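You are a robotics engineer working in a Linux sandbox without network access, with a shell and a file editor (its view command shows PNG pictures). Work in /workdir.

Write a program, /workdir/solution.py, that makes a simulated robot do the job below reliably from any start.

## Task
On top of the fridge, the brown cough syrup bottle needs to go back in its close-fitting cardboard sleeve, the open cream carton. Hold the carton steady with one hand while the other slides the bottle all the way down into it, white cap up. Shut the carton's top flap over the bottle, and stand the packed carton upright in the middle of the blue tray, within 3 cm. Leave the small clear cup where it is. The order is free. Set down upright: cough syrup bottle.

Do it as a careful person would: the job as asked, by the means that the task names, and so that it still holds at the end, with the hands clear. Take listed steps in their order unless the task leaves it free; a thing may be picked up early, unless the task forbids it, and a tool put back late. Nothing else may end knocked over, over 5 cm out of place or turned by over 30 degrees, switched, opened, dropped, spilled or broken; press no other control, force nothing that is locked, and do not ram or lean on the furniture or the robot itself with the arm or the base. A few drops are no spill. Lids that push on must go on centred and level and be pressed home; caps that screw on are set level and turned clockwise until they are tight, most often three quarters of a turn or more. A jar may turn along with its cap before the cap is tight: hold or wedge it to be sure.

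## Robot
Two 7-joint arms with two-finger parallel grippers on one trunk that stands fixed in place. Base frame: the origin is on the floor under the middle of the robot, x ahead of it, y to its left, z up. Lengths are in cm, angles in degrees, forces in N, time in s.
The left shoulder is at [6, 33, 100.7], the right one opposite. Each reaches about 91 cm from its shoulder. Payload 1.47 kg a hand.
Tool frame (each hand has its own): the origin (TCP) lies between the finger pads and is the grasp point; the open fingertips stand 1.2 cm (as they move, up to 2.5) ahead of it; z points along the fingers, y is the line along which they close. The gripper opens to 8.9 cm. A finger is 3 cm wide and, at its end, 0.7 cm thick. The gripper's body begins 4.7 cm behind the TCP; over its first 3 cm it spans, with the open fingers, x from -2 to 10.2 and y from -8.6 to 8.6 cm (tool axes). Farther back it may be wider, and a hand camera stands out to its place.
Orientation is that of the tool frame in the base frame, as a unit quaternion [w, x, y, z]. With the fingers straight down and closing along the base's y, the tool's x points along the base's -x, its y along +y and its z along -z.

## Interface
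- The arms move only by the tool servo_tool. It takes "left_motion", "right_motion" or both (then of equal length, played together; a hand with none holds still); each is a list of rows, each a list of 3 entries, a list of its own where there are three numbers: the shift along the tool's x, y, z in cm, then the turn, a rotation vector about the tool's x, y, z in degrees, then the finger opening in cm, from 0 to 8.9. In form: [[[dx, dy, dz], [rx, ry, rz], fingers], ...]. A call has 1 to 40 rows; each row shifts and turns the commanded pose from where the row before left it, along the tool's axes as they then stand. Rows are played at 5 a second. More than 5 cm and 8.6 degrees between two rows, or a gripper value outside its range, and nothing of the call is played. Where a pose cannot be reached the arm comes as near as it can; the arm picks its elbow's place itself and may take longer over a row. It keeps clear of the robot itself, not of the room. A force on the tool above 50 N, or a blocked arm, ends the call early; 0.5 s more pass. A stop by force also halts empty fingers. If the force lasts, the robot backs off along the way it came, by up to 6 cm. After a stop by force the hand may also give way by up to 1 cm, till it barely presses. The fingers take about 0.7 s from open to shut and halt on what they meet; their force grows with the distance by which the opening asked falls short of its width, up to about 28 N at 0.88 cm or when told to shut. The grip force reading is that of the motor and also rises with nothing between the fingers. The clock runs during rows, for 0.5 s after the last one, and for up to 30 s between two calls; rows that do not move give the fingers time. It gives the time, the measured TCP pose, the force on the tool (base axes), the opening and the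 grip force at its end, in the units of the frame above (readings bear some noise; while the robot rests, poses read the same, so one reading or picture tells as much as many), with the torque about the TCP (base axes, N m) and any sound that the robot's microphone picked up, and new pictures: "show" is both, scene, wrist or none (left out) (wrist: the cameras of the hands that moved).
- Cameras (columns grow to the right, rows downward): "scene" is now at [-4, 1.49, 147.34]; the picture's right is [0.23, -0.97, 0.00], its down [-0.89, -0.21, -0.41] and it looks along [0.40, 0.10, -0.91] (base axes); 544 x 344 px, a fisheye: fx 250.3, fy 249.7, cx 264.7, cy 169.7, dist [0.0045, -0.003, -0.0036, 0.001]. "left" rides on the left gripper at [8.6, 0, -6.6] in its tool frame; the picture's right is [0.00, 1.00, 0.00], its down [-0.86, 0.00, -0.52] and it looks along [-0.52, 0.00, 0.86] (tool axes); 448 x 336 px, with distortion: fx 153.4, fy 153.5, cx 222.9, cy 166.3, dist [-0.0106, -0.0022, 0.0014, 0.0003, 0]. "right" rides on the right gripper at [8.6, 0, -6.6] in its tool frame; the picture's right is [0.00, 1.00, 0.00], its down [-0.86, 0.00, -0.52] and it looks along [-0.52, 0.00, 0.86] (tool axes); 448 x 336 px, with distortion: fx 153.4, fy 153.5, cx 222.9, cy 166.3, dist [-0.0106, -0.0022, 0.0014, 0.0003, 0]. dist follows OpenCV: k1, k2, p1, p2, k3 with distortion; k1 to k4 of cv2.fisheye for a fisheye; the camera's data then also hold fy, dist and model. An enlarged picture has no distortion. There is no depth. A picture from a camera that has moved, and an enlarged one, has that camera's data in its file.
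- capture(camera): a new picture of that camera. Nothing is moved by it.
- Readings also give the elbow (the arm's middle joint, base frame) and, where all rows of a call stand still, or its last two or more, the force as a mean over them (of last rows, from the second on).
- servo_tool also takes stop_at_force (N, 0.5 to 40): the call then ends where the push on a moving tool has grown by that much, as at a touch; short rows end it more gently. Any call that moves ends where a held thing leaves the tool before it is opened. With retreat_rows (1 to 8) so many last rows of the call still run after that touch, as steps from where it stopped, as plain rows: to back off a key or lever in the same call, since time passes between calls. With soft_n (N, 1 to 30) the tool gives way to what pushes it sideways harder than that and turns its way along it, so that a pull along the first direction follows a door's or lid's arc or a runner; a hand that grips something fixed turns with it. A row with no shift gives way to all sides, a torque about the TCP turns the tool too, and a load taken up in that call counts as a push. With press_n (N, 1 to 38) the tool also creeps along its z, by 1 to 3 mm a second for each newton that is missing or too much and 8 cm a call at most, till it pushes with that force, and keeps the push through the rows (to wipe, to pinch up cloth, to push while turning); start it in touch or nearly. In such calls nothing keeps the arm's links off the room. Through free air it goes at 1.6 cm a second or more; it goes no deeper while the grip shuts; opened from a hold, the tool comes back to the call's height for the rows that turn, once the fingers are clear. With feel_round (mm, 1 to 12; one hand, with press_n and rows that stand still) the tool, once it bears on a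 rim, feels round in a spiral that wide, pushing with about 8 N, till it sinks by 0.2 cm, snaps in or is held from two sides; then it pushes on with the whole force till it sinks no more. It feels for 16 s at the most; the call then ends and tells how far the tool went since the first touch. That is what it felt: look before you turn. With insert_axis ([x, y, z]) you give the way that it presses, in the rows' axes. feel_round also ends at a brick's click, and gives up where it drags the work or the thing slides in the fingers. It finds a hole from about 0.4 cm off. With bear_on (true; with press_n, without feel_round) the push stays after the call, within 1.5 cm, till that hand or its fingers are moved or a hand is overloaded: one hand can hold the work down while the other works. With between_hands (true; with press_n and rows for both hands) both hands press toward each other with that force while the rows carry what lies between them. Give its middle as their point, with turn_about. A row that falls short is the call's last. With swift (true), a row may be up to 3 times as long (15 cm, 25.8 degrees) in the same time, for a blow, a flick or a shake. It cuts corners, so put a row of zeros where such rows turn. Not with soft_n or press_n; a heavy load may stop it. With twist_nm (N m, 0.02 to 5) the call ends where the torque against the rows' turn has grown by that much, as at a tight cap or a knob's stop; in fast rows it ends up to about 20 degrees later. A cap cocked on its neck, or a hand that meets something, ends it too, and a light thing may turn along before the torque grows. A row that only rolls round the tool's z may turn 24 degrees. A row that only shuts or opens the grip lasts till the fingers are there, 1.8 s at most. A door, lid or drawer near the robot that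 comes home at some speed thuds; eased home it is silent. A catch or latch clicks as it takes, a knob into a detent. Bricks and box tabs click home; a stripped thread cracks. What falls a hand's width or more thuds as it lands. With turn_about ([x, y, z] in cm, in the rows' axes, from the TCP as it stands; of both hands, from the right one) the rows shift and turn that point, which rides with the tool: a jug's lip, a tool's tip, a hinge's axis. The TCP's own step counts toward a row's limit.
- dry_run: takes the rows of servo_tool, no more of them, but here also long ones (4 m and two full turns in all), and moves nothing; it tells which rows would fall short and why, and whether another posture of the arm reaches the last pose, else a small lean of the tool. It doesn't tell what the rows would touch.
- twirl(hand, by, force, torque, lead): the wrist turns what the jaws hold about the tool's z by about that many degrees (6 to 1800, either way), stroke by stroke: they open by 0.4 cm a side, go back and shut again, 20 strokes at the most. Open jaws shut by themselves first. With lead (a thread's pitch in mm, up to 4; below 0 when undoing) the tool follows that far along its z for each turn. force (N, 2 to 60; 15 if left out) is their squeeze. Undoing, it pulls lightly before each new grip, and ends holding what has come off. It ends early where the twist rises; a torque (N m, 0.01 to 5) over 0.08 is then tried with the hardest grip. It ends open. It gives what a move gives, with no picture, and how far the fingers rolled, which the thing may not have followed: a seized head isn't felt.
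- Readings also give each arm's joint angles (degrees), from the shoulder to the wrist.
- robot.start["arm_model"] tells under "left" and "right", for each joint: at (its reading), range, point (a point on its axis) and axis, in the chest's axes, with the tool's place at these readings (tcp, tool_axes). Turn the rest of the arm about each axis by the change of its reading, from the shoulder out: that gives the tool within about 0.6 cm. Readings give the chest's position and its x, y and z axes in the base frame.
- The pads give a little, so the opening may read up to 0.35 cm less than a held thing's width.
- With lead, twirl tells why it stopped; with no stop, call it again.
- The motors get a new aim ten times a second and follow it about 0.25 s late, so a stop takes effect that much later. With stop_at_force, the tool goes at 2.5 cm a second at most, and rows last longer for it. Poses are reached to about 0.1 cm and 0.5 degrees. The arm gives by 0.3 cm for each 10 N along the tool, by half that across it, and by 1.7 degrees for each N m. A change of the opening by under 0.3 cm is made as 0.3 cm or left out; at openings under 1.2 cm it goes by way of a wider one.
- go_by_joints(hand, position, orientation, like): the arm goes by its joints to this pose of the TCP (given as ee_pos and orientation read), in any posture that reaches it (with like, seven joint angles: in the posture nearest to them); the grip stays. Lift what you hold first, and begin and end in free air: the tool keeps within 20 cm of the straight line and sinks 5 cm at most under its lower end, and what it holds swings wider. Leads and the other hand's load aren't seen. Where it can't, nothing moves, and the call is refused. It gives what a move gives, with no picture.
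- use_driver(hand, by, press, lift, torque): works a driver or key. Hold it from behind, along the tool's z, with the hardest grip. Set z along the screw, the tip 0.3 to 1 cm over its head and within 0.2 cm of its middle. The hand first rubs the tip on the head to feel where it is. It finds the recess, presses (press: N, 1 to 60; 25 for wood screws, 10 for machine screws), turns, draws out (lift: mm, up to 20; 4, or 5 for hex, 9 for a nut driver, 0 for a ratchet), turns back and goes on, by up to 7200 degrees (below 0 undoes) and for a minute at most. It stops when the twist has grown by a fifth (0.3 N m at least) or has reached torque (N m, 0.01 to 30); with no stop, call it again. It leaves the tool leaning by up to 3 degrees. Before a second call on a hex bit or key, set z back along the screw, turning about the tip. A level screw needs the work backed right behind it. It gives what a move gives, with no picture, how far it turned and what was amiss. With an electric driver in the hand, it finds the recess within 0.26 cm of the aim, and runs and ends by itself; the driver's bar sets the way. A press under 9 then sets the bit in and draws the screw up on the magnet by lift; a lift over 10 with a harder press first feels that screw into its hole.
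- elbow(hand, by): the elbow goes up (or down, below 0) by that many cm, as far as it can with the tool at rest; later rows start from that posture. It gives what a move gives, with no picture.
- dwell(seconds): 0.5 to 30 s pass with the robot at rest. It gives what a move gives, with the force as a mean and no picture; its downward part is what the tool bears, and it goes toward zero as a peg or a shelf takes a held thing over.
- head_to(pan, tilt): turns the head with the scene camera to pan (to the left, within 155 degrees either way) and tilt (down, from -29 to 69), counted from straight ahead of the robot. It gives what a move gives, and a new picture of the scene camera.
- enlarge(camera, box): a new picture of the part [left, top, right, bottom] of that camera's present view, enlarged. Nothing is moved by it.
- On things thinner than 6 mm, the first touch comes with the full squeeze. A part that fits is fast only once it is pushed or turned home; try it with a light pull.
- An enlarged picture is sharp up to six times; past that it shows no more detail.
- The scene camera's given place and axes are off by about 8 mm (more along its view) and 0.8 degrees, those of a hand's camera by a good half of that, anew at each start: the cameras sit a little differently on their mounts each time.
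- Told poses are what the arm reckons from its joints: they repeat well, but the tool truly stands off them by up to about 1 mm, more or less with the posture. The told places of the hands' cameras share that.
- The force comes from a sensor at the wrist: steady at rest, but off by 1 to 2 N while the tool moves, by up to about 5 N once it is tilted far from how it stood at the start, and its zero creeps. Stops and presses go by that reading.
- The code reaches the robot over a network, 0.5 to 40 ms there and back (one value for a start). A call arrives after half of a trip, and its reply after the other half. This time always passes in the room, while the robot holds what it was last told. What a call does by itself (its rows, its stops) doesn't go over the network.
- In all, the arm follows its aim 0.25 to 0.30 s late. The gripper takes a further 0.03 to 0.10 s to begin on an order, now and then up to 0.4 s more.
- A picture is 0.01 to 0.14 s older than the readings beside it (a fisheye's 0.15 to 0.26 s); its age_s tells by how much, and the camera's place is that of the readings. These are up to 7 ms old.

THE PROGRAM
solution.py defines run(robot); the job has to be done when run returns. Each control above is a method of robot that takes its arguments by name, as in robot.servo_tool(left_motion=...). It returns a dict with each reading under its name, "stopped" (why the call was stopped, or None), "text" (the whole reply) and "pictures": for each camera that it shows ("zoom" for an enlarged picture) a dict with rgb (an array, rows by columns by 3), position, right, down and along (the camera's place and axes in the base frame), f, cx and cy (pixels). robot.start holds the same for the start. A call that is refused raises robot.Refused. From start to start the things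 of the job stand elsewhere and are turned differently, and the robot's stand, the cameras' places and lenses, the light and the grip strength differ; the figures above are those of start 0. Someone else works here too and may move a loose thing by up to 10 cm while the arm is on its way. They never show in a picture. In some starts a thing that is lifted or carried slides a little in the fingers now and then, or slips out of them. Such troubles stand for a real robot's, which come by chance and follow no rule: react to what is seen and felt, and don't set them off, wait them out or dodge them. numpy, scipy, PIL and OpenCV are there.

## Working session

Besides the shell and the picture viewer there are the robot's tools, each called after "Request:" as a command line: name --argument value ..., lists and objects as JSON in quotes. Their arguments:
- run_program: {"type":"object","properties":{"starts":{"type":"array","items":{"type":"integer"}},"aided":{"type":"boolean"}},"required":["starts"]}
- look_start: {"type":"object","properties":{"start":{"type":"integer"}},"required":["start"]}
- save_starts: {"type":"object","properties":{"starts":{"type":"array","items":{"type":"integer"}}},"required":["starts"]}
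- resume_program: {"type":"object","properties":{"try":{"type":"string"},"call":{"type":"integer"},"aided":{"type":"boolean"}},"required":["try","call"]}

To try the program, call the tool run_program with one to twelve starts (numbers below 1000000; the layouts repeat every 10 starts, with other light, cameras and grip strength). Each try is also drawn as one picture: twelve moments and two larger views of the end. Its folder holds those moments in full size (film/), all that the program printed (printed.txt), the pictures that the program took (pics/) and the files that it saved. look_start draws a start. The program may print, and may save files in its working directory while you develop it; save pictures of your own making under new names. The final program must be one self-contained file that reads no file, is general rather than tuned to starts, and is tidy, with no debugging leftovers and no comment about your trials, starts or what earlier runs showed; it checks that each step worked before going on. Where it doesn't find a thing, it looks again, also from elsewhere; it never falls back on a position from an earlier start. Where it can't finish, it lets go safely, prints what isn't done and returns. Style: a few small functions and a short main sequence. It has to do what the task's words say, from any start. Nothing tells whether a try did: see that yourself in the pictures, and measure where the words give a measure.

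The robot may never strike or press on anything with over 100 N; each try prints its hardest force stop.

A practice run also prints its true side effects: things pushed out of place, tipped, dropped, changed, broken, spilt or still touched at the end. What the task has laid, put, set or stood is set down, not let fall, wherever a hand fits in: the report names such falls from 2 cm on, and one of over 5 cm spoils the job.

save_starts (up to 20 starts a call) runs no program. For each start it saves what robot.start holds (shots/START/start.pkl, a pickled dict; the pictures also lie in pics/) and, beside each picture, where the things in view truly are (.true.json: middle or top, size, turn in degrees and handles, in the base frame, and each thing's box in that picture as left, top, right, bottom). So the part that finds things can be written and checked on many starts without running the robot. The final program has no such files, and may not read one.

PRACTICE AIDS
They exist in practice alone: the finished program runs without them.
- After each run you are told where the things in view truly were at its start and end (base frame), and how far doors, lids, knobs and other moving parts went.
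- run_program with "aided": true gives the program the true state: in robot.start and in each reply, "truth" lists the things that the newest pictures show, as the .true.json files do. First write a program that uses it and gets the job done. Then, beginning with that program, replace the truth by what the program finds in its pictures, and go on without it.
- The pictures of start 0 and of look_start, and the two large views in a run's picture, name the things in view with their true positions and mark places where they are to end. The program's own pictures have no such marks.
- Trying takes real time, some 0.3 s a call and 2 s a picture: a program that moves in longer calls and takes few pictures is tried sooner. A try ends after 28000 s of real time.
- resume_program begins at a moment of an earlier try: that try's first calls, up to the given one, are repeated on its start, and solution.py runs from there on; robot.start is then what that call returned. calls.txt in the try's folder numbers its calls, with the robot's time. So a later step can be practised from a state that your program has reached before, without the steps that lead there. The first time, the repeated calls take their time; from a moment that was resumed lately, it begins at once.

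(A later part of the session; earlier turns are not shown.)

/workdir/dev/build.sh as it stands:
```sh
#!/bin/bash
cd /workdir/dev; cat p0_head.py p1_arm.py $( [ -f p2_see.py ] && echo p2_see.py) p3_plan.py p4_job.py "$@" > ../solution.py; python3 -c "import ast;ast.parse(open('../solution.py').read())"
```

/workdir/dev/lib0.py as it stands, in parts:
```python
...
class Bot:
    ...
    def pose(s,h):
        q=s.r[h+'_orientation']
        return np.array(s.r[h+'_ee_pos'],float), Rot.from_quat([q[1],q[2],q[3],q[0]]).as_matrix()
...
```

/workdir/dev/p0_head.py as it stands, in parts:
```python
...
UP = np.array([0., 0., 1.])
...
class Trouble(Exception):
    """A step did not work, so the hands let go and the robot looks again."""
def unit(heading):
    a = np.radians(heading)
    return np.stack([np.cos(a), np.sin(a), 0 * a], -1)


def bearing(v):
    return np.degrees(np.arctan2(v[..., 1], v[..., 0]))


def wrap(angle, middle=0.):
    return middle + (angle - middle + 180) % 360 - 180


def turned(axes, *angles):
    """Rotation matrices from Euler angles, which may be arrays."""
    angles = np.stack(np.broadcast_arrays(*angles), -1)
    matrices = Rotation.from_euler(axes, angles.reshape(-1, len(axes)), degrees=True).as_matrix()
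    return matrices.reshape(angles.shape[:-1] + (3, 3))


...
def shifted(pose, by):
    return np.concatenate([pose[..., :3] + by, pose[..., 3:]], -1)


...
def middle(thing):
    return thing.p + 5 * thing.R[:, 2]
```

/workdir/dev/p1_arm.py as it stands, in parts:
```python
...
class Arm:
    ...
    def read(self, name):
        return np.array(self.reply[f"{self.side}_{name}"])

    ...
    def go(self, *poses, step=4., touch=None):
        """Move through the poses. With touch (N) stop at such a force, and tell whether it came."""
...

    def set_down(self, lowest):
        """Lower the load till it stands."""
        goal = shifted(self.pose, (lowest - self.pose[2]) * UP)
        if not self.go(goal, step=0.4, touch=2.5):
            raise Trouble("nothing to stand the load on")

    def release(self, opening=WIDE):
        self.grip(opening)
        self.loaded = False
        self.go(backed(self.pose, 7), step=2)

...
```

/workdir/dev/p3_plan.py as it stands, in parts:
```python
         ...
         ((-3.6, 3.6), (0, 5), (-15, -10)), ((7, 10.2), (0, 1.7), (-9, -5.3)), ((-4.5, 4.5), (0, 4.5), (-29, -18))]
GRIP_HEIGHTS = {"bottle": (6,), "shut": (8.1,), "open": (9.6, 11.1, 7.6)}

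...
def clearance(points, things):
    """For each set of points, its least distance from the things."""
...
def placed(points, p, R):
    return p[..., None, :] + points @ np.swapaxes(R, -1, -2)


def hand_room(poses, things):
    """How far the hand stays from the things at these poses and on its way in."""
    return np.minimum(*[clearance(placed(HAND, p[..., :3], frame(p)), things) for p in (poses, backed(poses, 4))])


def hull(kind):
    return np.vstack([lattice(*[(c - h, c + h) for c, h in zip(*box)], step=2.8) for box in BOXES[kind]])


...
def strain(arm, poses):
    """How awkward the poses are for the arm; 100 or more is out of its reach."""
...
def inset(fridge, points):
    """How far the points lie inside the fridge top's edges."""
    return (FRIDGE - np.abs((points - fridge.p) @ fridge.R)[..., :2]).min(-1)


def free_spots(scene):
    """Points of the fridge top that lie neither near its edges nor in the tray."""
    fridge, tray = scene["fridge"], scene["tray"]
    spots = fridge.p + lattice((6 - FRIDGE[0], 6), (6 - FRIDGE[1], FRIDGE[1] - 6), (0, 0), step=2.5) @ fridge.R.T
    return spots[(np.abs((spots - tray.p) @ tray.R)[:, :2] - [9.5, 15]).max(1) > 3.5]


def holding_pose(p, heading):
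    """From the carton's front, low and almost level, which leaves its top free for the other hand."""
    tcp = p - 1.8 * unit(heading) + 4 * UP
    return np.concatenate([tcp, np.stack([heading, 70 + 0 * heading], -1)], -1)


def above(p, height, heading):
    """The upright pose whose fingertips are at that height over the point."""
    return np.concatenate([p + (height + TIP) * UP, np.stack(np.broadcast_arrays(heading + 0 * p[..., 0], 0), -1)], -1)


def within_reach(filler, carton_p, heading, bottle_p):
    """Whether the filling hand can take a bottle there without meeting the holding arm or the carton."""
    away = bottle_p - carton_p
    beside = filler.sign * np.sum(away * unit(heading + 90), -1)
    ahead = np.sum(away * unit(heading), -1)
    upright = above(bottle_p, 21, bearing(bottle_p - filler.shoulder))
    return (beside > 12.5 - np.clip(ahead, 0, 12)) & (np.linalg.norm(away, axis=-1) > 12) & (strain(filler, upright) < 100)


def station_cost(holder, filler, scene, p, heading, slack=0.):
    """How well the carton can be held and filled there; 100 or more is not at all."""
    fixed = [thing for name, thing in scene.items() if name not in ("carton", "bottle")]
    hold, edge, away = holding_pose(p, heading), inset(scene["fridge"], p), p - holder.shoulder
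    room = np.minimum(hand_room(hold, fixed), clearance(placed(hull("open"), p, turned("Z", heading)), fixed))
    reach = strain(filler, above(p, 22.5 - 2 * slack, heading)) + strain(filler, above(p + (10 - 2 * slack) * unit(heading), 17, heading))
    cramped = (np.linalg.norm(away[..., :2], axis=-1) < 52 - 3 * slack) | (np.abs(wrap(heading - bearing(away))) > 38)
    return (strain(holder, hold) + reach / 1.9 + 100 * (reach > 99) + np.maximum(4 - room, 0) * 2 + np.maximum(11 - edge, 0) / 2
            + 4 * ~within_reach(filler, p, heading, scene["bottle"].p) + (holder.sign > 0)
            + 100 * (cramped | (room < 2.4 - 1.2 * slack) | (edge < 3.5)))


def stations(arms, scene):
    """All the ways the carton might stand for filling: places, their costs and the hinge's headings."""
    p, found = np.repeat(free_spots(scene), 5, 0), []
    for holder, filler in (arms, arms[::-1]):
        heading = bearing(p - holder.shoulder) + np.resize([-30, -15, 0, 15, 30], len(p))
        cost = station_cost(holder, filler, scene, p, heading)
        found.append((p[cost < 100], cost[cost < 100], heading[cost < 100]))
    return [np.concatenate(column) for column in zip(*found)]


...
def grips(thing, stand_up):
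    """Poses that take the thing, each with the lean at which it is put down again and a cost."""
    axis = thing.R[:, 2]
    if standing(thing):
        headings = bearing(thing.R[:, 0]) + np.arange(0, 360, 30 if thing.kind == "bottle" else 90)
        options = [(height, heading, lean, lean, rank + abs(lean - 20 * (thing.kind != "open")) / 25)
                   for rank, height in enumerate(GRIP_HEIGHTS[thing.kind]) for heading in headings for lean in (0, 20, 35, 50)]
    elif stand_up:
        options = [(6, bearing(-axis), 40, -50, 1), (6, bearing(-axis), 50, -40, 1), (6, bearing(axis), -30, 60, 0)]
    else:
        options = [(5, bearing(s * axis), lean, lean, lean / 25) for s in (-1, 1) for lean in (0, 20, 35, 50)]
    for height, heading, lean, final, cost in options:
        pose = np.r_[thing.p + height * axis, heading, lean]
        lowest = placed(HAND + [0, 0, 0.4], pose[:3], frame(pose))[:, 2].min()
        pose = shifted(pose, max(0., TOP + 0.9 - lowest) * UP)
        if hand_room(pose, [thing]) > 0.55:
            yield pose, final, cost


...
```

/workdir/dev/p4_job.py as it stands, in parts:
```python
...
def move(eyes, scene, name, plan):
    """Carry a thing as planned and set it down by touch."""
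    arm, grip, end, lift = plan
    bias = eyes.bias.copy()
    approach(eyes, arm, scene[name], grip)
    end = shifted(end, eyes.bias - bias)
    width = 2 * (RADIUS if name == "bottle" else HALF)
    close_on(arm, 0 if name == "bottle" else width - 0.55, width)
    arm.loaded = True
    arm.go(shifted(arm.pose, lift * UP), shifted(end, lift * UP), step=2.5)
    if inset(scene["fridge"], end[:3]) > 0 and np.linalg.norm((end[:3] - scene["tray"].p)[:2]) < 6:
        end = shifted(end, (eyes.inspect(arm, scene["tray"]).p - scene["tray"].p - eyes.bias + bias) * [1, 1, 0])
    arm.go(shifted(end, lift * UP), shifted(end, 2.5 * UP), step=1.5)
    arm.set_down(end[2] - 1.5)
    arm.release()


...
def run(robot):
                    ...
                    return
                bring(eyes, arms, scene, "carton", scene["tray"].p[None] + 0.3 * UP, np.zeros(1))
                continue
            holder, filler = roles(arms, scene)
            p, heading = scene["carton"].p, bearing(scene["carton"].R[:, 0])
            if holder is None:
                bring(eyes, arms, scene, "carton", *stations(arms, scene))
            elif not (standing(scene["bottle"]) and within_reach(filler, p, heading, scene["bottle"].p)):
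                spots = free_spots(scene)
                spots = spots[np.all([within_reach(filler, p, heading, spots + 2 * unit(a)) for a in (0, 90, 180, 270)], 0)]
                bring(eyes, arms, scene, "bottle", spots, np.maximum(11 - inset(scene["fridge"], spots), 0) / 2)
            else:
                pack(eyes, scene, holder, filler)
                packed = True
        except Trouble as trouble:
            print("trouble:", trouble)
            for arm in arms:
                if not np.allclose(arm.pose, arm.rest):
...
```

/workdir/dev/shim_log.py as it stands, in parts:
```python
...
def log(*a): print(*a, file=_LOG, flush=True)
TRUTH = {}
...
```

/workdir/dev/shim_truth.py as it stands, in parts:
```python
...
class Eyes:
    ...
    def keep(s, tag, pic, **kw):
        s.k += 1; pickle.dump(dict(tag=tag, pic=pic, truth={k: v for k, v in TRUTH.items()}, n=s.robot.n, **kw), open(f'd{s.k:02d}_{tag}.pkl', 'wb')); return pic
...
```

```bash
cd /workdir; cat dev/offline.py dev/shim_log.py dev/shim_truth.py dev/kin.py dev/lg.sh dev/mont.py; nproc; free -g
```

```text
import sys,time,os; sys.path.insert(0,'/workdir'); os.chdir('/tmp')
import pickle, solution as S, numpy as np
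from solution import *
class Rb:
    start=pickle.load(open('/workdir/shots/0/start.pkl','rb'))
    def dry_run(s,**k): return {}
arms=Arm(Rb(),'right'),Arm(Rb(),'left')
for a in arms: a.pose=a.rest
L=[(43,(47.6,24),(64.6,-22.9,29),(63.4,.6,-33),(55,26.8)),(42,(51.7,18.2),(48.6,5.4,96),(72.7,16.5,-74),(50,26)),(38.5,(62.3,7.9),(40.6,-19.8,-159),(74.4,-16.8,-87),(50,7.4)),(49,(63.3,26.4),(57.4,-12.3,-63),(75.4,6.9,70),(71,27)),(46,(50.5,-.2),(61.6,-22,92),(83.4,9.2,-166),(62.9,22)),(35,(61,20.9),(42.2,-16.6,155),(61.9,-8.3,-11),(51.9,22)),(42,(47.8,25.4),(52.8,-10,-89),(72.8,-2.4,1),(50,16.4)),(42,(49.2,-2.7),(70.7,-17.9,27),(80.4,2,180),(63.4,22)),(41,(45.1,13.5),(49.6,-13.8,126),(76.4,3.1,86),(55,7.8)),(46,(83.7,21.2),(65.6,10.9,54),(81.4,-2.9,-176),(66.2,22))]
def mk(l):
    T=lambda k,v,o=0: Thing(k,np.array([v[0],v[1],TOP]),turned('Z',(v[2] if len(v)>2 else 0)+o))
    return dict(fridge=T('fridge',(l[0]+26.5,1.8)),bottle=T('bottle',l[1]),carton=T('open',l[2],90),tray=T('tray',l[3]),cup=T('cup',l[4]))
def after(sc,name,plan):
    arm,grip,end,lift=plan; l=in_hand(sc[name],grip); R=frame(end)
    p=end[:3]+R@l.p
    return Thing(l.kind,p,R@l.R)
def simulate(sc):
    out=[];packed=False
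    def bring(name,spots,costs,headings=None):
        plan=S._plan_move(arms,sc,name,spots,costs,headings); tag=''
        near=free_spots(sc); handy=np.linalg.norm((near-[52,0,TOP]),axis=1)/5
        for su in (True,False):
            if not plan: tag='*'; plan=S._plan_move(arms,sc,name,near,handy,stand_up=su)
        if not plan: out.append(name+' NONE'); return False
        sc[name]=after(sc,name,plan); out.append(f"{name[0]}{tag}:{plan[0].side[0]} l{plan[1][4]:.0f} ({sc[name].p[0]:.0f},{sc[name].p[1]:.0f},{bearing(sc[name].R[:,0]):.0f})"); return True
    for k in range(8):
        if packed:
            if np.linalg.norm((sc['carton'].p-sc['tray'].p)[:2])<1: return True,out
            ok=bring('carton',sc['tray'].p[None]+.3*UP,np.zeros(1))
        else:
            holder,filler=roles(arms,sc); p,h=sc['carton'].p,bearing(sc['carton'].R[:,0])
            if holder is None: ok=bring('carton',*stations(arms,sc))
            elif not (standing(sc['bottle']) and within_reach(filler,p,h,sc['bottle'].p)):
                spots=free_spots(sc); spots=spots[np.all([within_reach(filler,p,h,spots+2*unit(a)) for a in (0,90,180,270)],0)]
                ok=bring('bottle',spots,np.maximum(11-inset(sc['fridge'],spots),0)/2)
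            else:
                out.append('pack:'+holder.side[0]); packed=ok=True; del sc['bottle']; sc['carton']=sc['carton']._replace(kind='shut')
        if not ok: break
    return False,out
if __name__=='__main__':
  for i,l in enumerate(L):
    t=time.time(); S._print(i,*simulate(mk(l)),round(time.time()-t,1))


# ======== dev logging
import pickle, time, traceback
np.set_printoptions(precision=2, suppress=True, linewidth=200)
_LOG = open('log.txt', 'w')
def log(*a): print(*a, file=_LOG, flush=True)
TRUTH = {}
class Spy:
    def __init__(s, robot):
        s._r = robot; s.start = robot.start; s.Refused = robot.Refused; s.n = 0; s.note(robot.start); s.clock = 0
    def note(s, r):
        for t in r.get('truth') or []:
            k = {'cough syrup bottle': 'bottle', 'opened cough syrup carton': 'carton', 'cough syrup carton flap': 'flap', 'blue stock tray': 'tray', 'dosing cup': 'cup'}.get(t['name'], t['name'])
            TRUTH[k + ('_top' if 'top' in t else '')] = dict(t, n=s.n)
    def __getattr__(s, name):
        def call(**kw):
            s.n += 1
            r = getattr(s._r, name)(**kw); s.note(r)
            who = '<'.join(f.name for f in traceback.extract_stack()[-2:-6:-1] if f.name not in ('go', 'run', 'call', '_run'))
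            h = kw.get('hand') or ('left' if 'left_motion' in kw else 'right')
            if name in ('servo_tool', 'go_by_joints'):
                R = Rotation.from_quat(np.roll(r[h + '_orientation'], -1)).as_matrix()
                st = (r['stopped'] or '').replace('the force on the tool changed by as much as was asked', 'TOUCH').split(';')[0]
                ex = {k: v for k, v in r.items() if k == 'heard' or 'out of reach' in k}
                log(f"#{s.n} {r['clock']:.0f}s {who} {h[0]} {np.array(r[h+'_ee_pos'])} h{bearing(R[:,1])+90:.0f} l{np.degrees(np.arctan2(R[2,0],-R[2,2])):.1f} F{r[h+'_force']} w{r[h+'_grip_width']} g{r[h+'_grip_force']} j{np.round(r[h+'_joint angles']).astype(int).tolist()}", st, ex or '')
            if name == 'dry_run' and 'short' in r['text']: log(f"#{s.n} dry", r['text'][:170])
            return r
        return call
_plan_move = plan_move
def plan_move(arms, scene, name, *a, **k):
    t = time.time(); plan = _plan_move(arms, scene, name, *a, **k)
    log('PLAN', name, plan and (plan[0].side,) + plan[1:], f'{time.time()-t:.1f}s'); return plan
_print = print
def print(*a, **k):
    if 'file' not in k: log('PRINT', *a)
    _print(*a, **k)
_run = run
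def run(robot): _run(Spy(robot))


# ======== dev: truth in place of vision, recording the pictures
def true_thing(kind):
    t = TRUTH['carton' if kind in ('open', 'shut') else 'tray_top' if kind == 'tray' else kind]
    if kind == 'tray': return Thing(kind, np.r_[t['top'][:2], TOP], turned('Z', t['yaw']))
    c = np.array(t['centre'])
    return Thing(kind, np.r_[c[:2], TOP], turned('Z', t['yaw'] + 90))
class Eyes:
    def __init__(s, robot):
        s.robot = robot; s.bias = np.zeros(3); s.k = 0; s.front = None
        robot.head_to(pan=0, tilt=45)
    def keep(s, tag, pic, **kw):
        s.k += 1; pickle.dump(dict(tag=tag, pic=pic, truth={k: v for k, v in TRUTH.items()}, n=s.robot.n, **kw), open(f'd{s.k:02d}_{tag}.pkl', 'wb')); return pic
    def zoom(s, arm, point, size):
        R = frame(arm.pose); d = (point - arm.pose[:3]) @ R - [8.6, 0, -6.6]
        c = np.array([d[1], d @ [-.86, 0, -.52], d @ [-.52, 0, .86]])
        uv = np.array([223, 166]) + 153 * c[:2] / c[2]; hw = size / 2 * 153 / c[2] * np.array([4 / 3, 1])
        box = np.r_[np.maximum(uv - hw, 0), np.minimum(uv + hw, [448, 336])].astype(int).tolist()
        return s.robot.enlarge(camera=arm.side, box=box)['pictures']['zoom']
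    def survey(s, packed):
        pic = s.keep('survey', s.robot.enlarge(camera='scene', box=[170, 80, 350, 260])['pictures']['zoom'], packed=packed)
        scene = {'tray': true_thing('tray'), 'carton': true_thing('shut' if packed else 'open')}
        if not packed: scene['bottle'] = true_thing('bottle')
        if 'cup' in TRUTH: scene['cup'] = true_thing('cup')
        if s.front is None:
            fr = {476: 43, 517: 42, 623: 38.5, 633: 49, 505: 46, 610: 35, 478: 42, 492: 42, 451: 41, 837: 46}
            s.front = fr.get(int(round(scene['bottle'].p[0] * 10)), 45)
        scene['fridge'] = Thing('fridge', np.array([s.front + 26.5, 1.8, TOP]), np.eye(3))
        log('SCENE', {k: (t.p[:2], round(bearing(t.R[:, 0]))) for k, t in scene.items()})
        return scene
    def inspect(s, arm, thing):
        s.keep('inspect', s.zoom(arm, middle(thing) + 2 * UP, 40 if thing.kind == 'tray' else 18), thing=tuple(thing), pose=arm.pose)
        t = true_thing(thing.kind)
        if np.linalg.norm(t.p - thing.p) > 0.5: log('MOVED', thing.kind, thing.p, t.p)
        if np.linalg.norm(t.p - thing.p) > 3.5 and thing.kind != 'tray': raise Trouble('moved')
        return t
    def held_carton(s, arm):
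        s.keep('held', s.robot.enlarge(camera=arm.side, box=[64, 0, 384, 240])['pictures']['zoom'], pose=arm.pose)
        return true_thing('open')
    def carried_bottle(s, holder, arm):
        s.keep('carried', s.robot.enlarge(camera=holder.side, box=[64, 0, 384, 240])['pictures']['zoom'], pose=arm.pose)
        c = np.array(TRUTH['bottle']['centre'])
        log('   bottle', TRUTH['bottle']['centre'], TRUTH['bottle']['tilt'], 'lid', TRUTH.get('lid', {}).get('centre'))
        return Thing('bottle', c - 4.8 * UP, np.eye(3))
import numpy as np, pickle
from scipy.spatial.transform import Rotation as Rot
from scipy.optimize import least_squares
np.set_printoptions(precision=1, suppress=True, linewidth=150)
M=pickle.load(open('/workdir/shots/0/start.pkl','rb'))['arm_model']
CH=np.array([0,0,100.7])
def frame(psi,beta):
    return Rot.from_euler('ZY',[psi,-beta],degrees=True).as_matrix()@np.diag([1.,-1,-1])
def dirv(psi): return np.array([np.cos(np.radians(psi)),np.sin(np.radians(psi)),0])
def fk(h,q):
    m=M[h]; R=np.eye(3); t=np.zeros(3); pts=[];axs=[]
    for a,p,q0,qi in zip(m['axis'],m['point'],m['at'],q):
        a=np.array(a)/np.linalg.norm(a);p=np.array(p)
        pts.append(R@p+t+CH); axs.append(R@a)
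        K=np.array([[0,-a[2],a[1]],[a[2],0,-a[0]],[-a[1],a[0],0]]); th=np.radians(qi-q0)
        Ri=np.eye(3)+np.sin(th)*K+(1-np.cos(th))*K@K
        t=t+R@(p-Ri@p); R=R@Ri
    return R@np.array(m['tcp'])+t+CH, R@np.array(m['tool_axes']).T, np.array(pts), np.array(axs)
def ik(h,p,R,q0,w=0.002):
    rg=np.array(M[h]['range'])
    def f(q):
        P,Q,_,_=fk(h,q)
        return np.r_[P-p,20*Rot.from_matrix(Q@R.T).as_rotvec(),w*(q-q0)]
    s=least_squares(f,np.clip(q0,rg[:,0]+1,rg[:,1]-1),bounds=(rg[:,0],rg[:,1]),max_nfev=60)
    return s.x,np.linalg.norm(s.fun[:6])
#!/bin/bash
# last run's log without joints
d=$(ls -d /workdir/runs/* | tail -1); [ -n "$2" ] && d=/workdir/runs/$2
sed 's/ j\[[^]]*\]//; s/: the force on the tool changed by.*as  */ FORCE /' $d/log.txt | cut -c1-200 | tail -n ${1:-40}
import sys,glob
from PIL import Image, ImageDraw
def mont(files,out,cols=3,w=500):
    ims=[Image.open(f).convert('RGB') for f in files]
    ims=[i.resize((w,int(i.height*w/i.width)),Image.LANCZOS) for i in ims]
    h=max(i.height for i in ims)
    W=Image.new('RGB',(w*cols,h*((len(ims)+cols-1)//cols)))
    for k,i in enumerate(ims):
        ImageDraw.Draw(i).text((3,3),'/'.join(files[k].split('/')[-3:]).replace('/pics',''),fill=(255,0,0))
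        W.paste(i,((k%cols)*w,(k//cols)*h))
    W.save(out)
if __name__=='__main__':
    mont(sys.argv[3:],'/workdir/pics/m.png',int(sys.argv[1]),int(sys.argv[2]))
2
               total        used        free      shared  buff/cache   available
Mem:               3           0           3           0           0           3
Swap:              0           0           0
```

```bash
cd /workdir; ls runs; ls runs/002_start0/pics | head -30; python3 dev/mont.py 4 400 $(ls runs/002_start*/pics/*zoom.png | head -12)
```

```text
002_start0
002_start1
002_start2
002_start3
002_start4
002_start5
002_start6
002_start7
002_start8
002_start9
003_start6
004_start6
005_start6
006_start16
007_start16
000_left.json
000_left.png
000_right.json
000_right.png
000_scene.json
000_scene.png
002_scene.json
002_scene.png
003_zoom.json
003_zoom.png
```

View /workdir/pics/m.png

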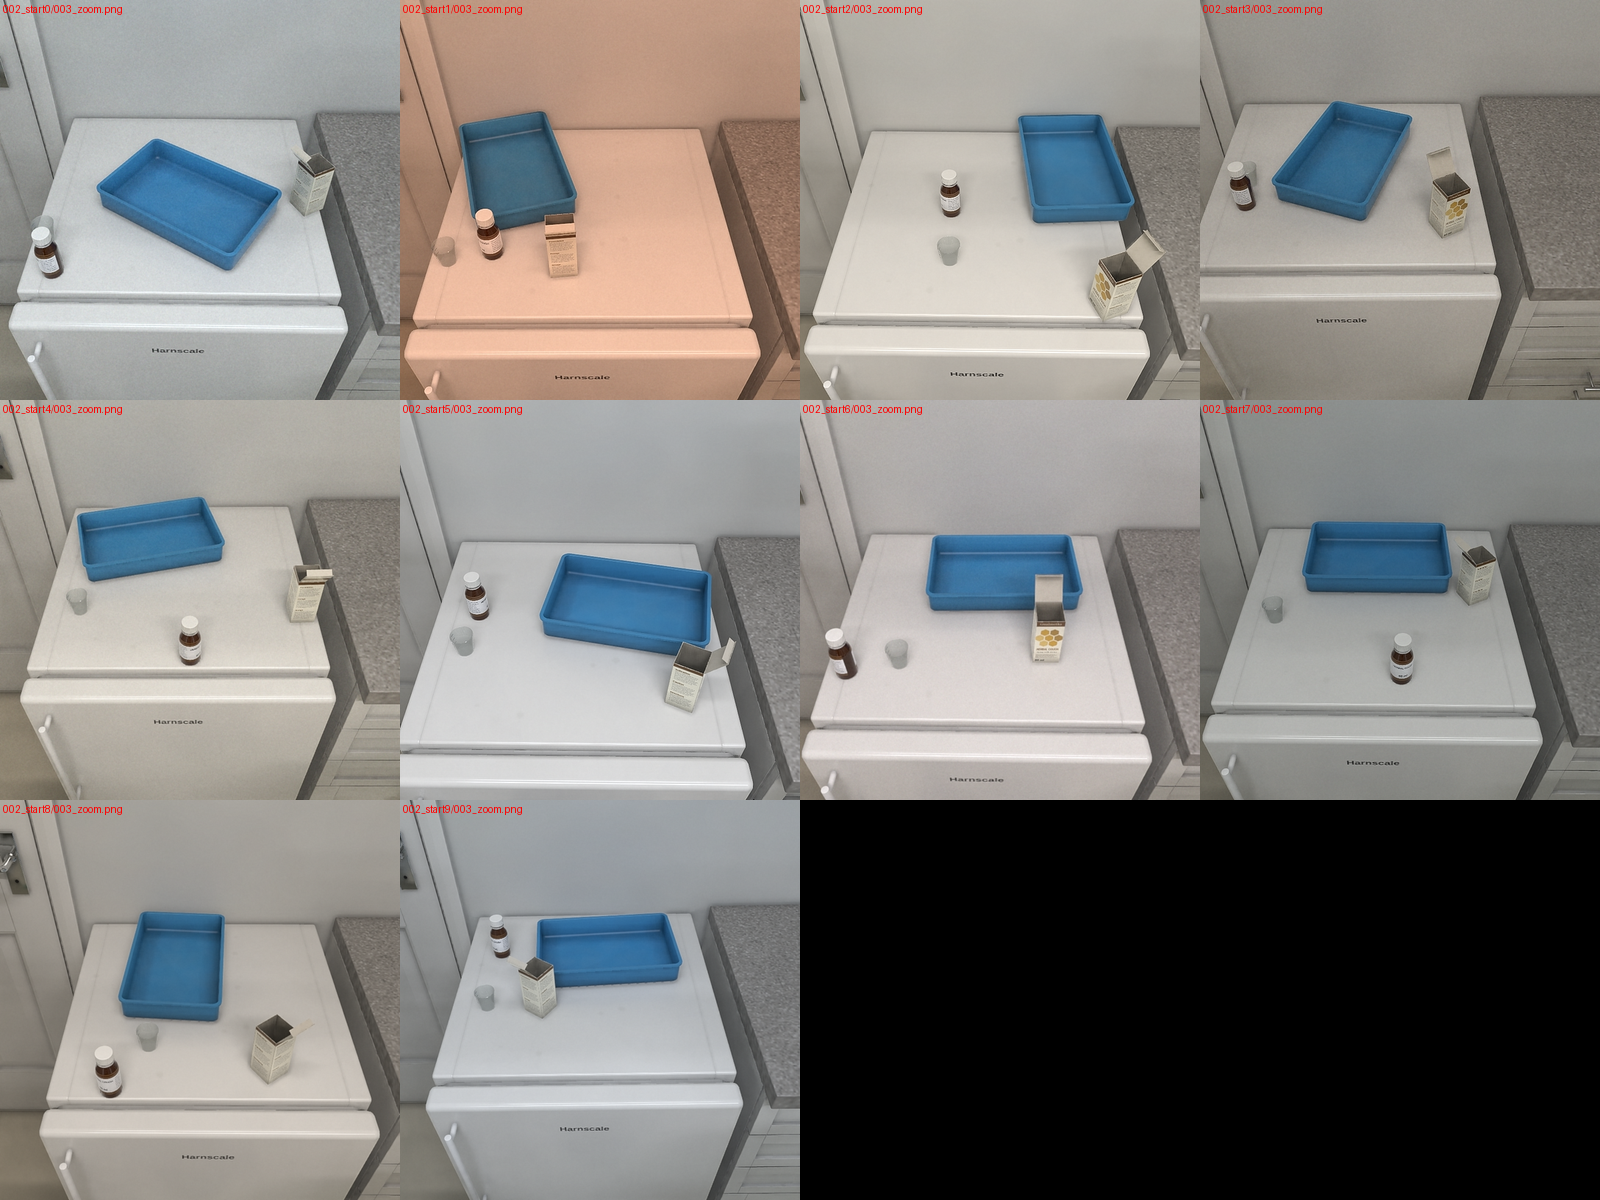

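```bash
cd /workdir/dev; python3 - <<'E'
s=open('p3_plan.py').read()
old=s[s.index('def station_cost'):s.index('def stations')]
new='''def waiting_spots(scene):
    """Where the bottle may be stood: free of the cup, too."""
    spots = free_spots(scene)
    return spots[clearance(spots[:, None], [scene["cup"]]) > 4.5] if "cup" in scene else spots


def station_cost(holder, filler, scene, p, heading, slack=0.):
    """How well the carton can be held and filled there; 100 or more is not at all."""
    fixed = [thing for name, thing in scene.items() if name not in ("carton", "bottle")]
    hold, edge, away = holding_pose(p, heading), inset(scene["fridge"], p), p - holder.shoulder
    room = np.minimum(hand_room(hold, fixed), clearance(placed(hull("open"), p, turned("Z", heading)), fixed))
    reach = strain(filler, above(p, 22.5 - 2 * slack, heading)) + strain(filler, above(p + (10 - 2 * slack) * unit(heading), 17, heading))
    cramped = (np.linalg.norm(away[..., :2], axis=-1) < 52 - 3 * slack) | (np.abs(wrap(heading - bearing(away))) > 38)
    ready = within_reach(filler, p, heading, scene["bottle"].p, 1.5 - 1.5 * slack)
    choice = within_reach(filler, p[..., None, :], heading[..., None], waiting_spots(scene), 3.5 - 1.5 * slack).sum(-1)
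    return (strain(holder, hold) + reach / 1.9 + 100 * (reach > 99) + np.maximum(4 - room, 0) * 2 + np.maximum(11 - edge, 0) / 2
            + ~ready * (4 + 100 * (choice < 3)) + 3 * (holder.sign > 0)
            + 100 * (cramped | (room < 2.4 - 1.2 * slack) | (edge < 3.5)))


'''
s=s.replace(old,new)
old=s[s.index('def within_reach'):s.index('def waiting_spots')]
new='''def within_reach(filler, carton_p, heading, bottle_p, margin=0.):
    """Whether the filling hand can take a bottle there without meeting the holding arm or the carton."""
    away = bottle_p - carton_p
    beside = filler.sign * np.sum(away * unit(heading + 90), -1) - margin
    ahead = np.sum(away * unit(heading), -1)
    outward = bearing(bottle_p - filler.shoulder)
    return ((beside > 12.5 - np.clip(ahead, 0, 12)) & (np.linalg.norm(away, axis=-1) > 12 + margin)
            & (strain(filler, above(bottle_p + margin * unit(outward), 21, outward)) < 100))


'''
s=s.replace(old,new)
s=s.replace('"open": (9.6, 11.1, 7.6)}','"open": (9.6, 11.1, 7.6, 6)}')
s=s.replace('for heading in headings for lean in (0, 20, 35, 50)]\n    elif','for heading in headings for lean in (0, 20, 35, 50, 65)]\n    elif')
open('p3_plan.py','w').write(s)
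for f in ('p4_job.py',):
    s=open(f).read()
    s=s.replace('''spots = free_spots(scene)
                spots = spots[np.all([within_reach(filler, p, heading, spots + 2 * unit(a)) for a in (0, 90, 180, 270)], 0)]''','''spots = waiting_spots(scene)
                spots = spots[within_reach(filler, p, heading, spots, 2)]''')
    open(f,'w').write(s)
s=open('offline.py').read()
s=s.replace("spots=free_spots(sc); spots=spots[np.all([within_reach(filler,p,h,spots+2*unit(a)) for a in (0,90,180,270)],0)]","spots=waiting_spots(sc); spots=spots[within_reach(filler,p,h,spots,2)]")
open('offline.py','w').write(s)
E
./build.sh shim_log.py shim_truth.py; python3 offline.py
```

```text
0 True ['c:r l0 (49,11,30)', 'pack:r', 'c:r l20 (63,1,30)'] 0.3
1 True ['c:l l0 (53,3,38)', 'pack:r', 'c:l l20 (73,16,76)'] 0.6
2 True ['c:r l0 (52,-4,32)', 'b:l l50 (61,18,15)', 'pack:r', 'c:r l35 (74,-17,13)'] 1.3
3 True ['c:r l20 (55,16,30)', 'pack:r', 'c:r l50 (75,7,30)'] 0.4
4 True ['c:r l0 (59,6,66)', 'b:l l0 (54,21,106)', 'pack:r', 'c:l l50 (83,9,73)'] 1.0
5 True ['c:r l0 (46,3,42)', 'pack:r', 'c:r l20 (62,-8,24)'] 0.8
6 True ['c:r l0 (50,6,41)', 'pack:r', 'c:r l35 (73,-2,25)'] 1.2
7 True ['c:r l65 (58,8,53)', 'b:l l0 (50,21,39)', 'pack:r', 'c:l l50 (80,2,67)'] 1.1
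8 True ['c:r l0 (52,-2,49)', 'pack:r', 'c:l l35 (76,3,67)'] 0.6
9 True ['c:l l0 (57,6,37)', 'b:l l35 (54,21,-14)', 'pack:r', 'c:r l50 (81,-3,22)'] 0.7
```

Request:
run_program --starts '[6]' --aided true

```text
start 6: the program ran to its end; ended at 169 s after 99 calls; force stops 0; side effects: none; picture: runs/008_start6/film.png
truly, at the start (base frame, cm): cough syrup bottle middle [47.8, 25.4, 89.8], turned 146.0 degrees; opened cough syrup carton middle [52.8, -10.0, 90.3], turned -89.0 degrees; opened cough syrup carton top [52.8, -10.0, 85.3], turned -89.0 degrees; cough syrup carton flap middle [56.6, -9.9, 97.6], turned to 125.0 degrees (shut 0.0, open 170.0); blue stock tray top [72.8, -2.4, 85.3], turned 1.0 degrees; lid middle [47.8, 25.4, 94.2], turned 146.0 degrees; dosing cup middle [50.0, 16.4, 87.1], turned -180.0 degrees
truly, at the end (base frame, cm): cough syrup bottle middle [72.7, -2.5, 90.6], turned -172.0 degrees; opened cough syrup carton middle [72.8, -2.4, 90.7], turned -65.0 degrees; opened cough syrup carton top [72.8, -2.4, 85.7], turned -65.0 degrees; cough syrup carton flap middle [72.8, -2.4, 96.2], turned to -0.0 degrees (shut 0.0, open 170.0); blue stock tray top [72.8, -2.4, 85.3], turned 1.0 degrees; dosing cup middle [50.0, 16.4, 87.1], turned -180.0 degrees
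truly, parts that move: cough syrup carton flap turns from 0 (shut) to 170 (open) degrees: 125 at the start, -0 to 125.5 on the way, -0 at the end; light switch rocker turns from -7 (shut) to 7 (open) degrees: 7 at the start, 7 to 7 on the way, 7 at the end
trouble: stopped in row 9 (right hand): the held thing left the tool; the commanded pose is now the measured one
trouble: stopped in row 6 (right hand): the held thing left the tool; the commanded pose is now the measured one
done
```

```bash
cd /workdir; dev/lg.sh 120
```

```text
#2 4s park r [ 34.96 -42.06 117.02] h180 l-0.0 F[-0.4, -0.1, -0.4] w8.87 g0.0  
#3 7s park<<module> r [ 35.02 -42.   116.95] h0 l0.0 F[-0.1, -0.1, -0.1] w8.87 g0.0  
#4 9s park l [ 34.99  42.04 116.97] h180 l-0.0 F[0.0, -0.6, -0.1] w8.87 g0.0  
#5 13s park<<module> l [ 35.    41.98 117.03] h-0 l0.1 F[0.0, -0.2, 0.0] w8.87 g0.1  
SCENE {'tray': (array([72.8, -2.4]), 1), 'carton': (array([ 52.8, -10. ]), 1), 'bottle': (array([47.8, 25.4]), -124), 'cup': (array([50. , 16.4]), -90), 'fridge': (array([68.5,  1.8]), 0)}
PLAN carton ('right', array([ 52.8, -10. ,  94.6,   1. ,   0. ]), array([50.41,  5.54, 94.6 , 40.95,  0.  ]), 2.5) 1.5s
#8 17s approach<move<bring r [ 52.77  -9.96 102.67] h1 l0.1 F[-0.1, 0.1, 0.3] w7.6 g0.1  
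#10 19s approach<move<bring r [52.8  -9.99 99.58] h1 l0.1 F[-0.1, -0.1, 0.0] w7.6 g0.1  
#12 22s approach<move<bring r [ 52.78 -10.04  94.63] h1 l0.1 F[-0.1, 0.2, 0.1] w7.6 g0.0  
#13 24s grip<close_on<move r [ 52.78 -10.02  94.64] h1 l0.1 F[-0.1, 0.0, 0.5] w4.59 g12.4  
#14 26s move<bring r [50.42  5.58 97.17] h41 l-0.1 F[0.2, -0.1, 0.0] w4.59 g11.8  
#15 27s move<bring r [50.41  5.55 97.16] h41 l0.0 F[0.0, -0.2, -0.2] w4.59 g13.0  
#16 28s set_down<move<bring r [50.43  5.58 97.16] h41 l0.0 F[0.1, 0.0, 0.3] w4.59 g12.3 stopped in row 2 (right hand): TOUCH 
#17 30s grip<release<move r [50.42  5.58 97.16] h41 l0.0 F[-0.1, -0.2, -0.1] w7.63 g0.1  
#18 31s release<move<bring r [ 50.4    5.51 104.1 ] h41 l0.0 F[0.1, 0.1, -0.2] w7.63 g0.0  
#19 35s park r [ 35.06 -42.1  117.05] h41 l0.2 F[0.0, 0.0, -0.3] w7.63 g0.0  
#20 36s park<<module> r [ 34.98 -41.95 117.06] h-0 l-0.0 F[-0.2, 0.0, -0.1] w7.63 g0.0  
SCENE {'tray': (array([72.8, -2.4]), 1), 'carton': (array([50.3,  5.5]), 41), 'bottle': (array([47.8, 25.4]), -124), 'cup': (array([50. , 16.4]), -90), 'fridge': (array([68.5,  1.8]), 0)}
#22 40s approach<hold_carton<pack r [43.24 -0.57 91.71] h41 l70.1 F[-0.4, -0.2, 0.0] w7.63 g0.0  
#24 42s approach<hold_carton<pack r [45.36  1.26 90.61] h41 l70.0 F[-0.7, -0.2, -0.1] w7.63 g0.1  
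#26 45s approach<hold_carton<pack r [48.9   4.28 88.99] h41 l70.1 F[-0.6, -0.3, -0.2] w7.63 g0.1  
#27 47s grip<close_on<hold_carton r [48.95  4.31 88.98] h41 l70.1 F[-0.6, -0.2, -0.2] w4.65 g6.9  
#29 49s approach<take_bottle<pack l [ 47.76  25.25 104.2 ] h-19 l0.0 F[-0.2, 0.0, 0.3] w7.6 g0.0  
#31 51s approach<take_bottle<pack l [ 47.75  25.27 101.13] h-19 l0.0 F[0.1, -0.2, -0.1] w7.6 g0.0  
#33 54s approach<take_bottle<pack l [47.76 25.27 96.19] h-19 l0.0 F[0.1, -0.4, 0.2] w7.6 g0.1  
#34 56s grip<close_on<take_bottle l [47.76 25.28 96.21] h-19 l0.0 F[0.0, -0.4, 0.2] w2.85 g28.3  
#35 60s slide_in<pack l [ 50.18   5.28 109.03] h41 l0.2 F[0.1, -0.4, -1.1] w2.85 g28.5  
   bottle [50.1, 5.3, 102.6] 1 lid [50.2, 5.3, 107.0]
#37 61s slide_in<pack l [ 50.36   5.56 107.72] h41 l0.2 F[0.1, -0.1, -1.3] w2.85 g28.0  
   bottle [50.3, 5.6, 101.3] 1 lid [50.4, 5.6, 105.7]
#39 62s slide_in<pack l [ 50.34   5.43 107.68] h41 l0.2 F[0.1, 0.0, -1.4] w2.85 g27.8  
   bottle [50.3, 5.5, 101.3] 1 lid [50.4, 5.4, 105.7]
#41 63s slide_in<pack l [ 50.35   5.44 107.69] h41 l0.2 F[0.2, -0.1, -1.4] w2.85 g27.7  
#42 68s slide_in<pack l [50.33  5.45 98.56] h41 l0.2 F[0.2, -0.3, -1.4] w2.85 g27.5  
#43 69s grip<slide_in<pack l [50.32  5.44 98.56] h41 l0.2 F[0.1, -0.2, -0.1] w3.35 g0.1  
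#44 70s press_home<pack l [ 50.16   5.34 100.91] h41 l-0.1 F[0.4, 0.0, 0.2] w3.35 g0.1  
#45 72s grip<press_home<pack l [ 50.18   5.34 100.9 ] h41 l-0.1 F[0.1, -0.1, 0.0] w0.0 g22.5  
#46 75s press_home<pack l [50.18  5.32 97.76] h41 l-0.1 F[0.1, -0.2, 0.8] w0.0 g22.1 stopped in row 14 (left hand): TOUCH 
#47 77s shut_flap<pack l [ 56.28  10.85 100.48] h41 l-0.1 F[0.0, -0.3, 0.1] w0.0 g22.1  
#48 79s shut_flap<pack l [ 50.78   5.94 100.59] h41 l0.0 F[0.3, -0.2, 0.0] w0.0 g22.8  
#49 82s shut_flap<pack l [50.83  5.95 98.34] h41 l-0.1 F[-0.1, -0.4, 0.8] w0.0 g21.6 stopped in row 10 (left hand): TOUCH {'heard': 'click'}
#50 83s shut_flap<pack l [ 50.78   5.99 104.44] h41 l-0.1 F[-0.1, -0.1, -0.5] w0.0 g22.2  
#51 86s park<pack l [ 34.85  41.97 116.91] h41 l0.2 F[0.2, -0.2, 0.0] w0.0 g22.3  
#52 88s park<pack l [ 34.96  41.95 116.98] h-0 l-0.1 F[0.0, -0.1, 0.4] w0.0 g22.5  
#53 89s grip<release<pack r [48.96  4.32 88.98] h41 l70.0 F[-0.5, -0.3, -0.1] w7.6 g0.1  
#54 91s release<pack r [43.93 -0.01 91.39] h41 l70.0 F[-0.4, -0.3, -0.1] w7.6 g0.1  
#55 95s park r [ 35.1  -41.9  116.85] h41 l-0.1 F[-0.1, -0.2, -0.2] w7.6 g0.0  
#56 97s park<<module> r [ 35.15 -42.   116.92] h-0 l-0.1 F[0.2, -0.4, -0.1] w7.6 g0.1  
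SCENE {'tray': (array([72.8, -2.4]), 1), 'carton': (array([50.3,  5.5]), 41), 'cup': (array([50. , 16.4]), -90), 'fridge': (array([68.5,  1.8]), 0)}
PLAN carton ('right', array([50.3,  5.5, 93.1, 41. , 35. ]), array([72.8, -2.4, 93.4, 24.6, 35. ]), 7.5) 0.3s
#59 101s approach<move<bring r [46.92  2.52 99.68] h41 l35.1 F[-0.4, -0.2, -0.2] w7.6 g0.0  
#61 104s approach<move<bring r [48.12  3.63 97.16] h41 l34.9 F[-0.2, -0.4, 0.0] w7.6 g0.1  
#63 107s approach<move<bring r [50.26  5.49 93.12] h41 l34.9 F[-0.3, -0.2, -0.4] w7.6 g0.0  
#64 108s grip<close_on<move r [50.26  5.49 93.15] h41 l35.1 F[-0.3, -0.4, -0.4] w4.59 g11.1  
#65 111s move<bring r [ 60.46   1.83 100.74] h34 l34.9 F[-0.4, -0.7, -0.7] w4.03 g0.0 stopped in row 9 (right hand): the held thing left the tool 
PRINT trouble: stopped in row 9 (right hand): the held thing left the tool; the commanded pose is now the measured one
#66 112s grip<release r [ 60.5    1.83 100.75] h34 l35.0 F[-0.2, 0.0, -0.2] w7.56 g0.0  
#67 114s release r [ 57.07  -0.41 106.49] h34 l35.0 F[-0.3, -0.3, -0.4] w7.56 g0.1  
#68 118s park r [ 35.1  -42.01 117.05] h33 l-0.2 F[-0.1, -0.3, -0.3] w7.56 g0.1  
#69 120s park<<module> r [ 35.12 -41.97 116.95] h0 l-0.2 F[-0.1, -0.1, -0.1] w7.56 g0.0  
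SCENE {'tray': (array([72.8, -2.4]), 1), 'carton': (array([57.3,  2.5]), 33), 'cup': (array([50. , 16.4]), -90), 'fridge': (array([68.5,  1.8]), 0)}
PLAN carton ('right', array([57.3,  2.5, 93.1, 33. , 50. ]), array([72.8, -2.4, 93.4, 24.6, 50. ]), 7.5) 1.4s
#72 124s approach<move<bring r [52.21 -0.84 98.25] h33 l50.0 F[-0.2, -0.5, -0.1] w7.56 g0.0  
#74 127s approach<move<bring r [54.09  0.41 96.29] h33 l50.1 F[-0.3, -0.4, -0.3] w7.56 g0.0  
#76 130s approach<move<bring r [57.3   2.49 93.09] h33 l50.1 F[-0.3, -0.3, -0.4] w7.56 g0.0  
#77 131s grip<close_on<move r [57.31  2.48 93.09] h33 l50.1 F[-0.6, -0.2, -0.4] w4.59 g11.9  
#78 133s move<bring r [ 60.75   1.44 100.69] h31 l50.2 F[-0.5, -0.2, -0.3] w4.15 g0.0 stopped in row 6 (right hand): the held thing left the tool 
PRINT trouble: stopped in row 6 (right hand): the held thing left the tool; the commanded pose is now the measured one
#79 135s grip<release r [ 60.76   1.43 100.69] h31 l50.2 F[-0.3, -0.5, -0.4] w7.56 g0.0  
#80 136s release r [ 56.15  -1.42 105.03] h31 l50.2 F[-0.2, -0.7, -0.4] w7.56 g0.1  
#81 140s park r [ 35.02 -42.03 117.01] h31 l0.1 F[0.2, -0.2, -0.4] w7.56 g0.1  
#82 143s park<<module> r [ 34.98 -42.   116.98] h0 l-0.1 F[0.0, -0.3, -0.4] w7.56 g0.1  
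SCENE {'tray': (array([72.8, -2.4]), 1), 'carton': (array([59.7,  4.1]), 31), 'cup': (array([50. , 16.4]), -90), 'fridge': (array([68.5,  1.8]), 0)}
PLAN carton ('right', array([59.7,  4.1, 93.1, 31. , 35. ]), array([72.8, -2.4, 93.4, 24.6, 35. ]), 7.5) 0.2s
#85 147s approach<move<bring r [55.68  1.76 99.71] h31 l34.8 F[-0.3, -0.3, -0.3] w7.56 g0.1  
#87 149s approach<move<bring r [57.2   2.66 97.3 ] h31 l34.9 F[-0.1, -0.4, -0.2] w7.56 g0.0  
#89 152s approach<move<bring r [59.64  4.11 93.17] h31 l34.8 F[-0.2, -0.5, -0.2] w7.56 g0.1  
#90 154s grip<close_on<move r [59.65  4.1  93.19] h31 l34.8 F[-0.3, -0.3, -0.2] w4.59 g11.8  
#91 156s move<bring r [ 72.82  -2.37 101.01] h25 l35.0 F[-0.2, 0.0, -1.9] w4.59 g10.7  
#93 158s move<bring r [72.75 -2.38 95.98] h25 l35.0 F[-0.3, -0.3, -1.7] w4.59 g10.9  
#94 160s set_down<move<bring r [72.8  -2.4  93.58] h25 l35.1 F[0.4, -0.1, -0.4] w4.59 g11.2 stopped in row 9 (right hand): TOUCH 
#95 162s grip<release<move r [72.7  -2.41 93.57] h25 l35.1 F[-0.1, -0.1, -0.2] w7.56 g0.1  
#96 163s release<move<bring r [69.13 -4.1  99.33] h25 l35.1 F[0.0, -0.4, -0.4] w7.56 g0.2  
#97 168s park r [ 35.12 -41.96 117.07] h25 l-0.1 F[0.0, -0.1, -0.3] w7.56 g0.0  
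#98 169s park<<module> r [ 35.07 -41.95 116.97] h-0 l-0.1 F[0.2, -0.2, -0.4] w7.56 g0.1  
SCENE {'tray': (array([72.8, -2.4]), 1), 'carton': (array([72.8, -2.4]), 25), 'cup': (array([50. , 16.4]), -90), 'fridge': (array([68.5,  1.8]), 0)}
PRINT done
```

View /workdir/runs/008_start6/film.png

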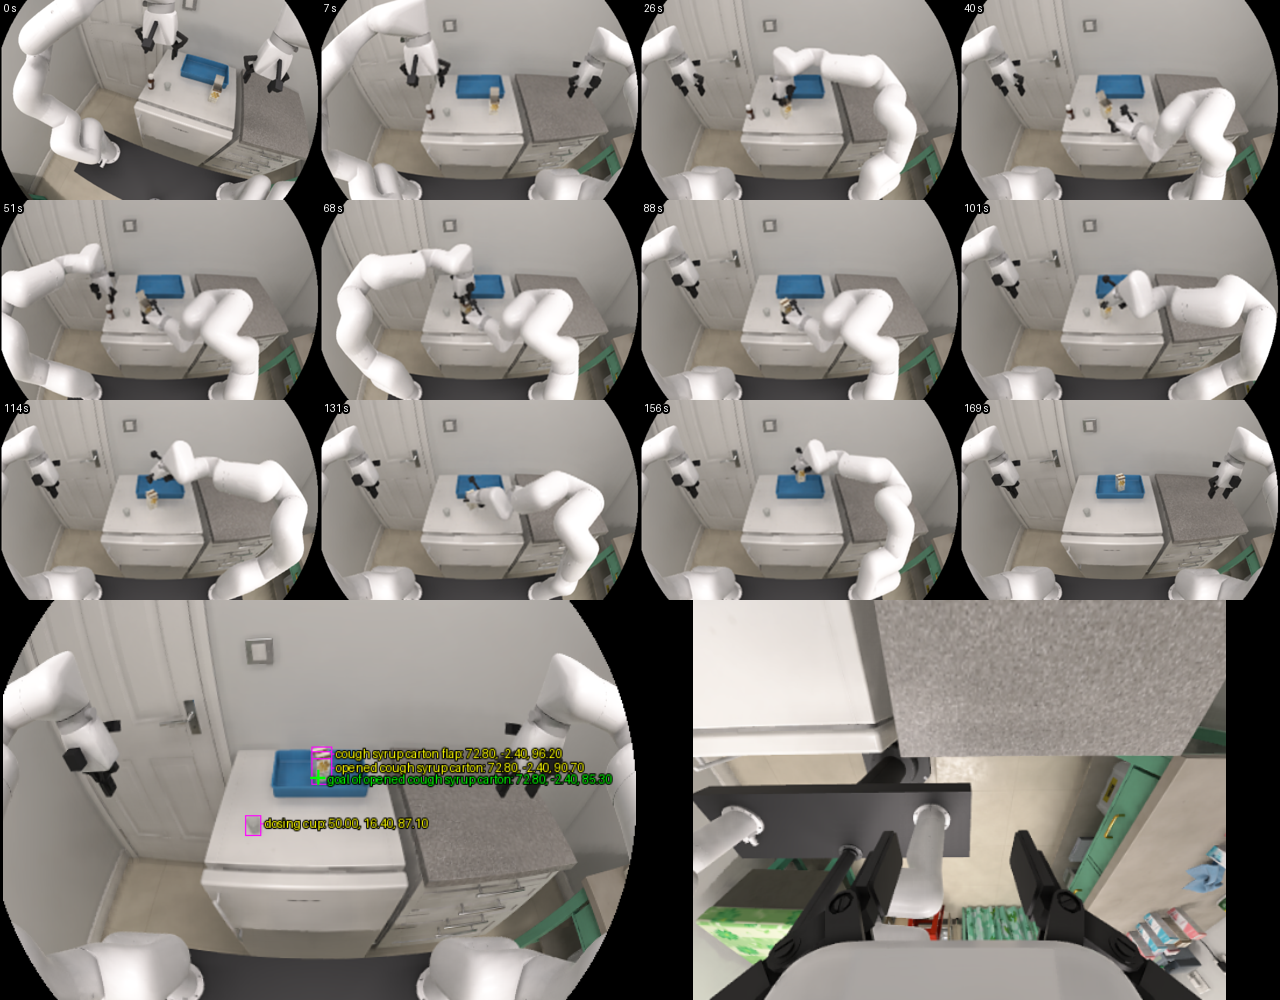

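```bash
cd /workdir/dev; python3 - <<'E'
s=open('p1_arm.py').read()
old=s[s.index('    def set_down'):s.index('    def release')]
new='''    def set_down(self, height):
        """Lower the load till it stands, which should be with the hand at that height."""
        goal = shifted(self.pose, (height - 1.5 - self.pose[2]) * UP)
        for force in (3.5, 4.5, 6):
            if not self.go(goal, step=0.4, touch=force):
                raise Trouble("nothing to stand the load on")
            if self.pose[2] < height + 0.6:
                break

'''
s=s.replace(old,new); open('p1_arm.py','w').write(s)
s=open('p4_job.py').read()
s=s.replace("arm.set_down(end[2] - 1.5)","arm.set_down(end[2])"); open('p4_job.py','w').write(s)
s=open('shim_truth.py').read()
s=s.replace("""        log('SCENE', {k: (t.p[:2], round(bearing(t.R[:, 0]))) for k, t in scene.items()})
""","""        log('SCENE', {k: (t.p[:2], round(bearing(t.R[:, 0]))) for k, t in scene.items()})
        for k in ('carton', 'bottle'):
            d = middle(scene[k]) - np.array(pic['position']) if k in scene else None
            if d is not None and k == 'carton':
                x, y, z = d @ pic['right'], d @ pic['down'], d @ pic['along']
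                uv = (np.array([pic['cx'], pic['cy']]) + pic['f'] * np.array([x, y]) / z) * 180 / 544 + [170, 80]
                s.keep('close', s.robot.enlarge(camera='scene', box=np.r_[uv - 45, uv + 45].astype(int).tolist())['pictures']['zoom'], packed=packed)
            if k in scene and TRUTH[k]['tilt'] > 10: log('TIPPED', k, TRUTH[k]); raise SystemError('tipped')
""")
s=s.replace("s.front = fr.get(int(round(scene['bottle'].p[0] * 10)), 45)","s.front = fr[min(fr, key=lambda k: abs(k - scene['bottle'].p[0] * 10))]")
open('shim_truth.py','w').write(s)
E
./build.sh shim_log.py shim_truth.py
```

```text
(no output)
```

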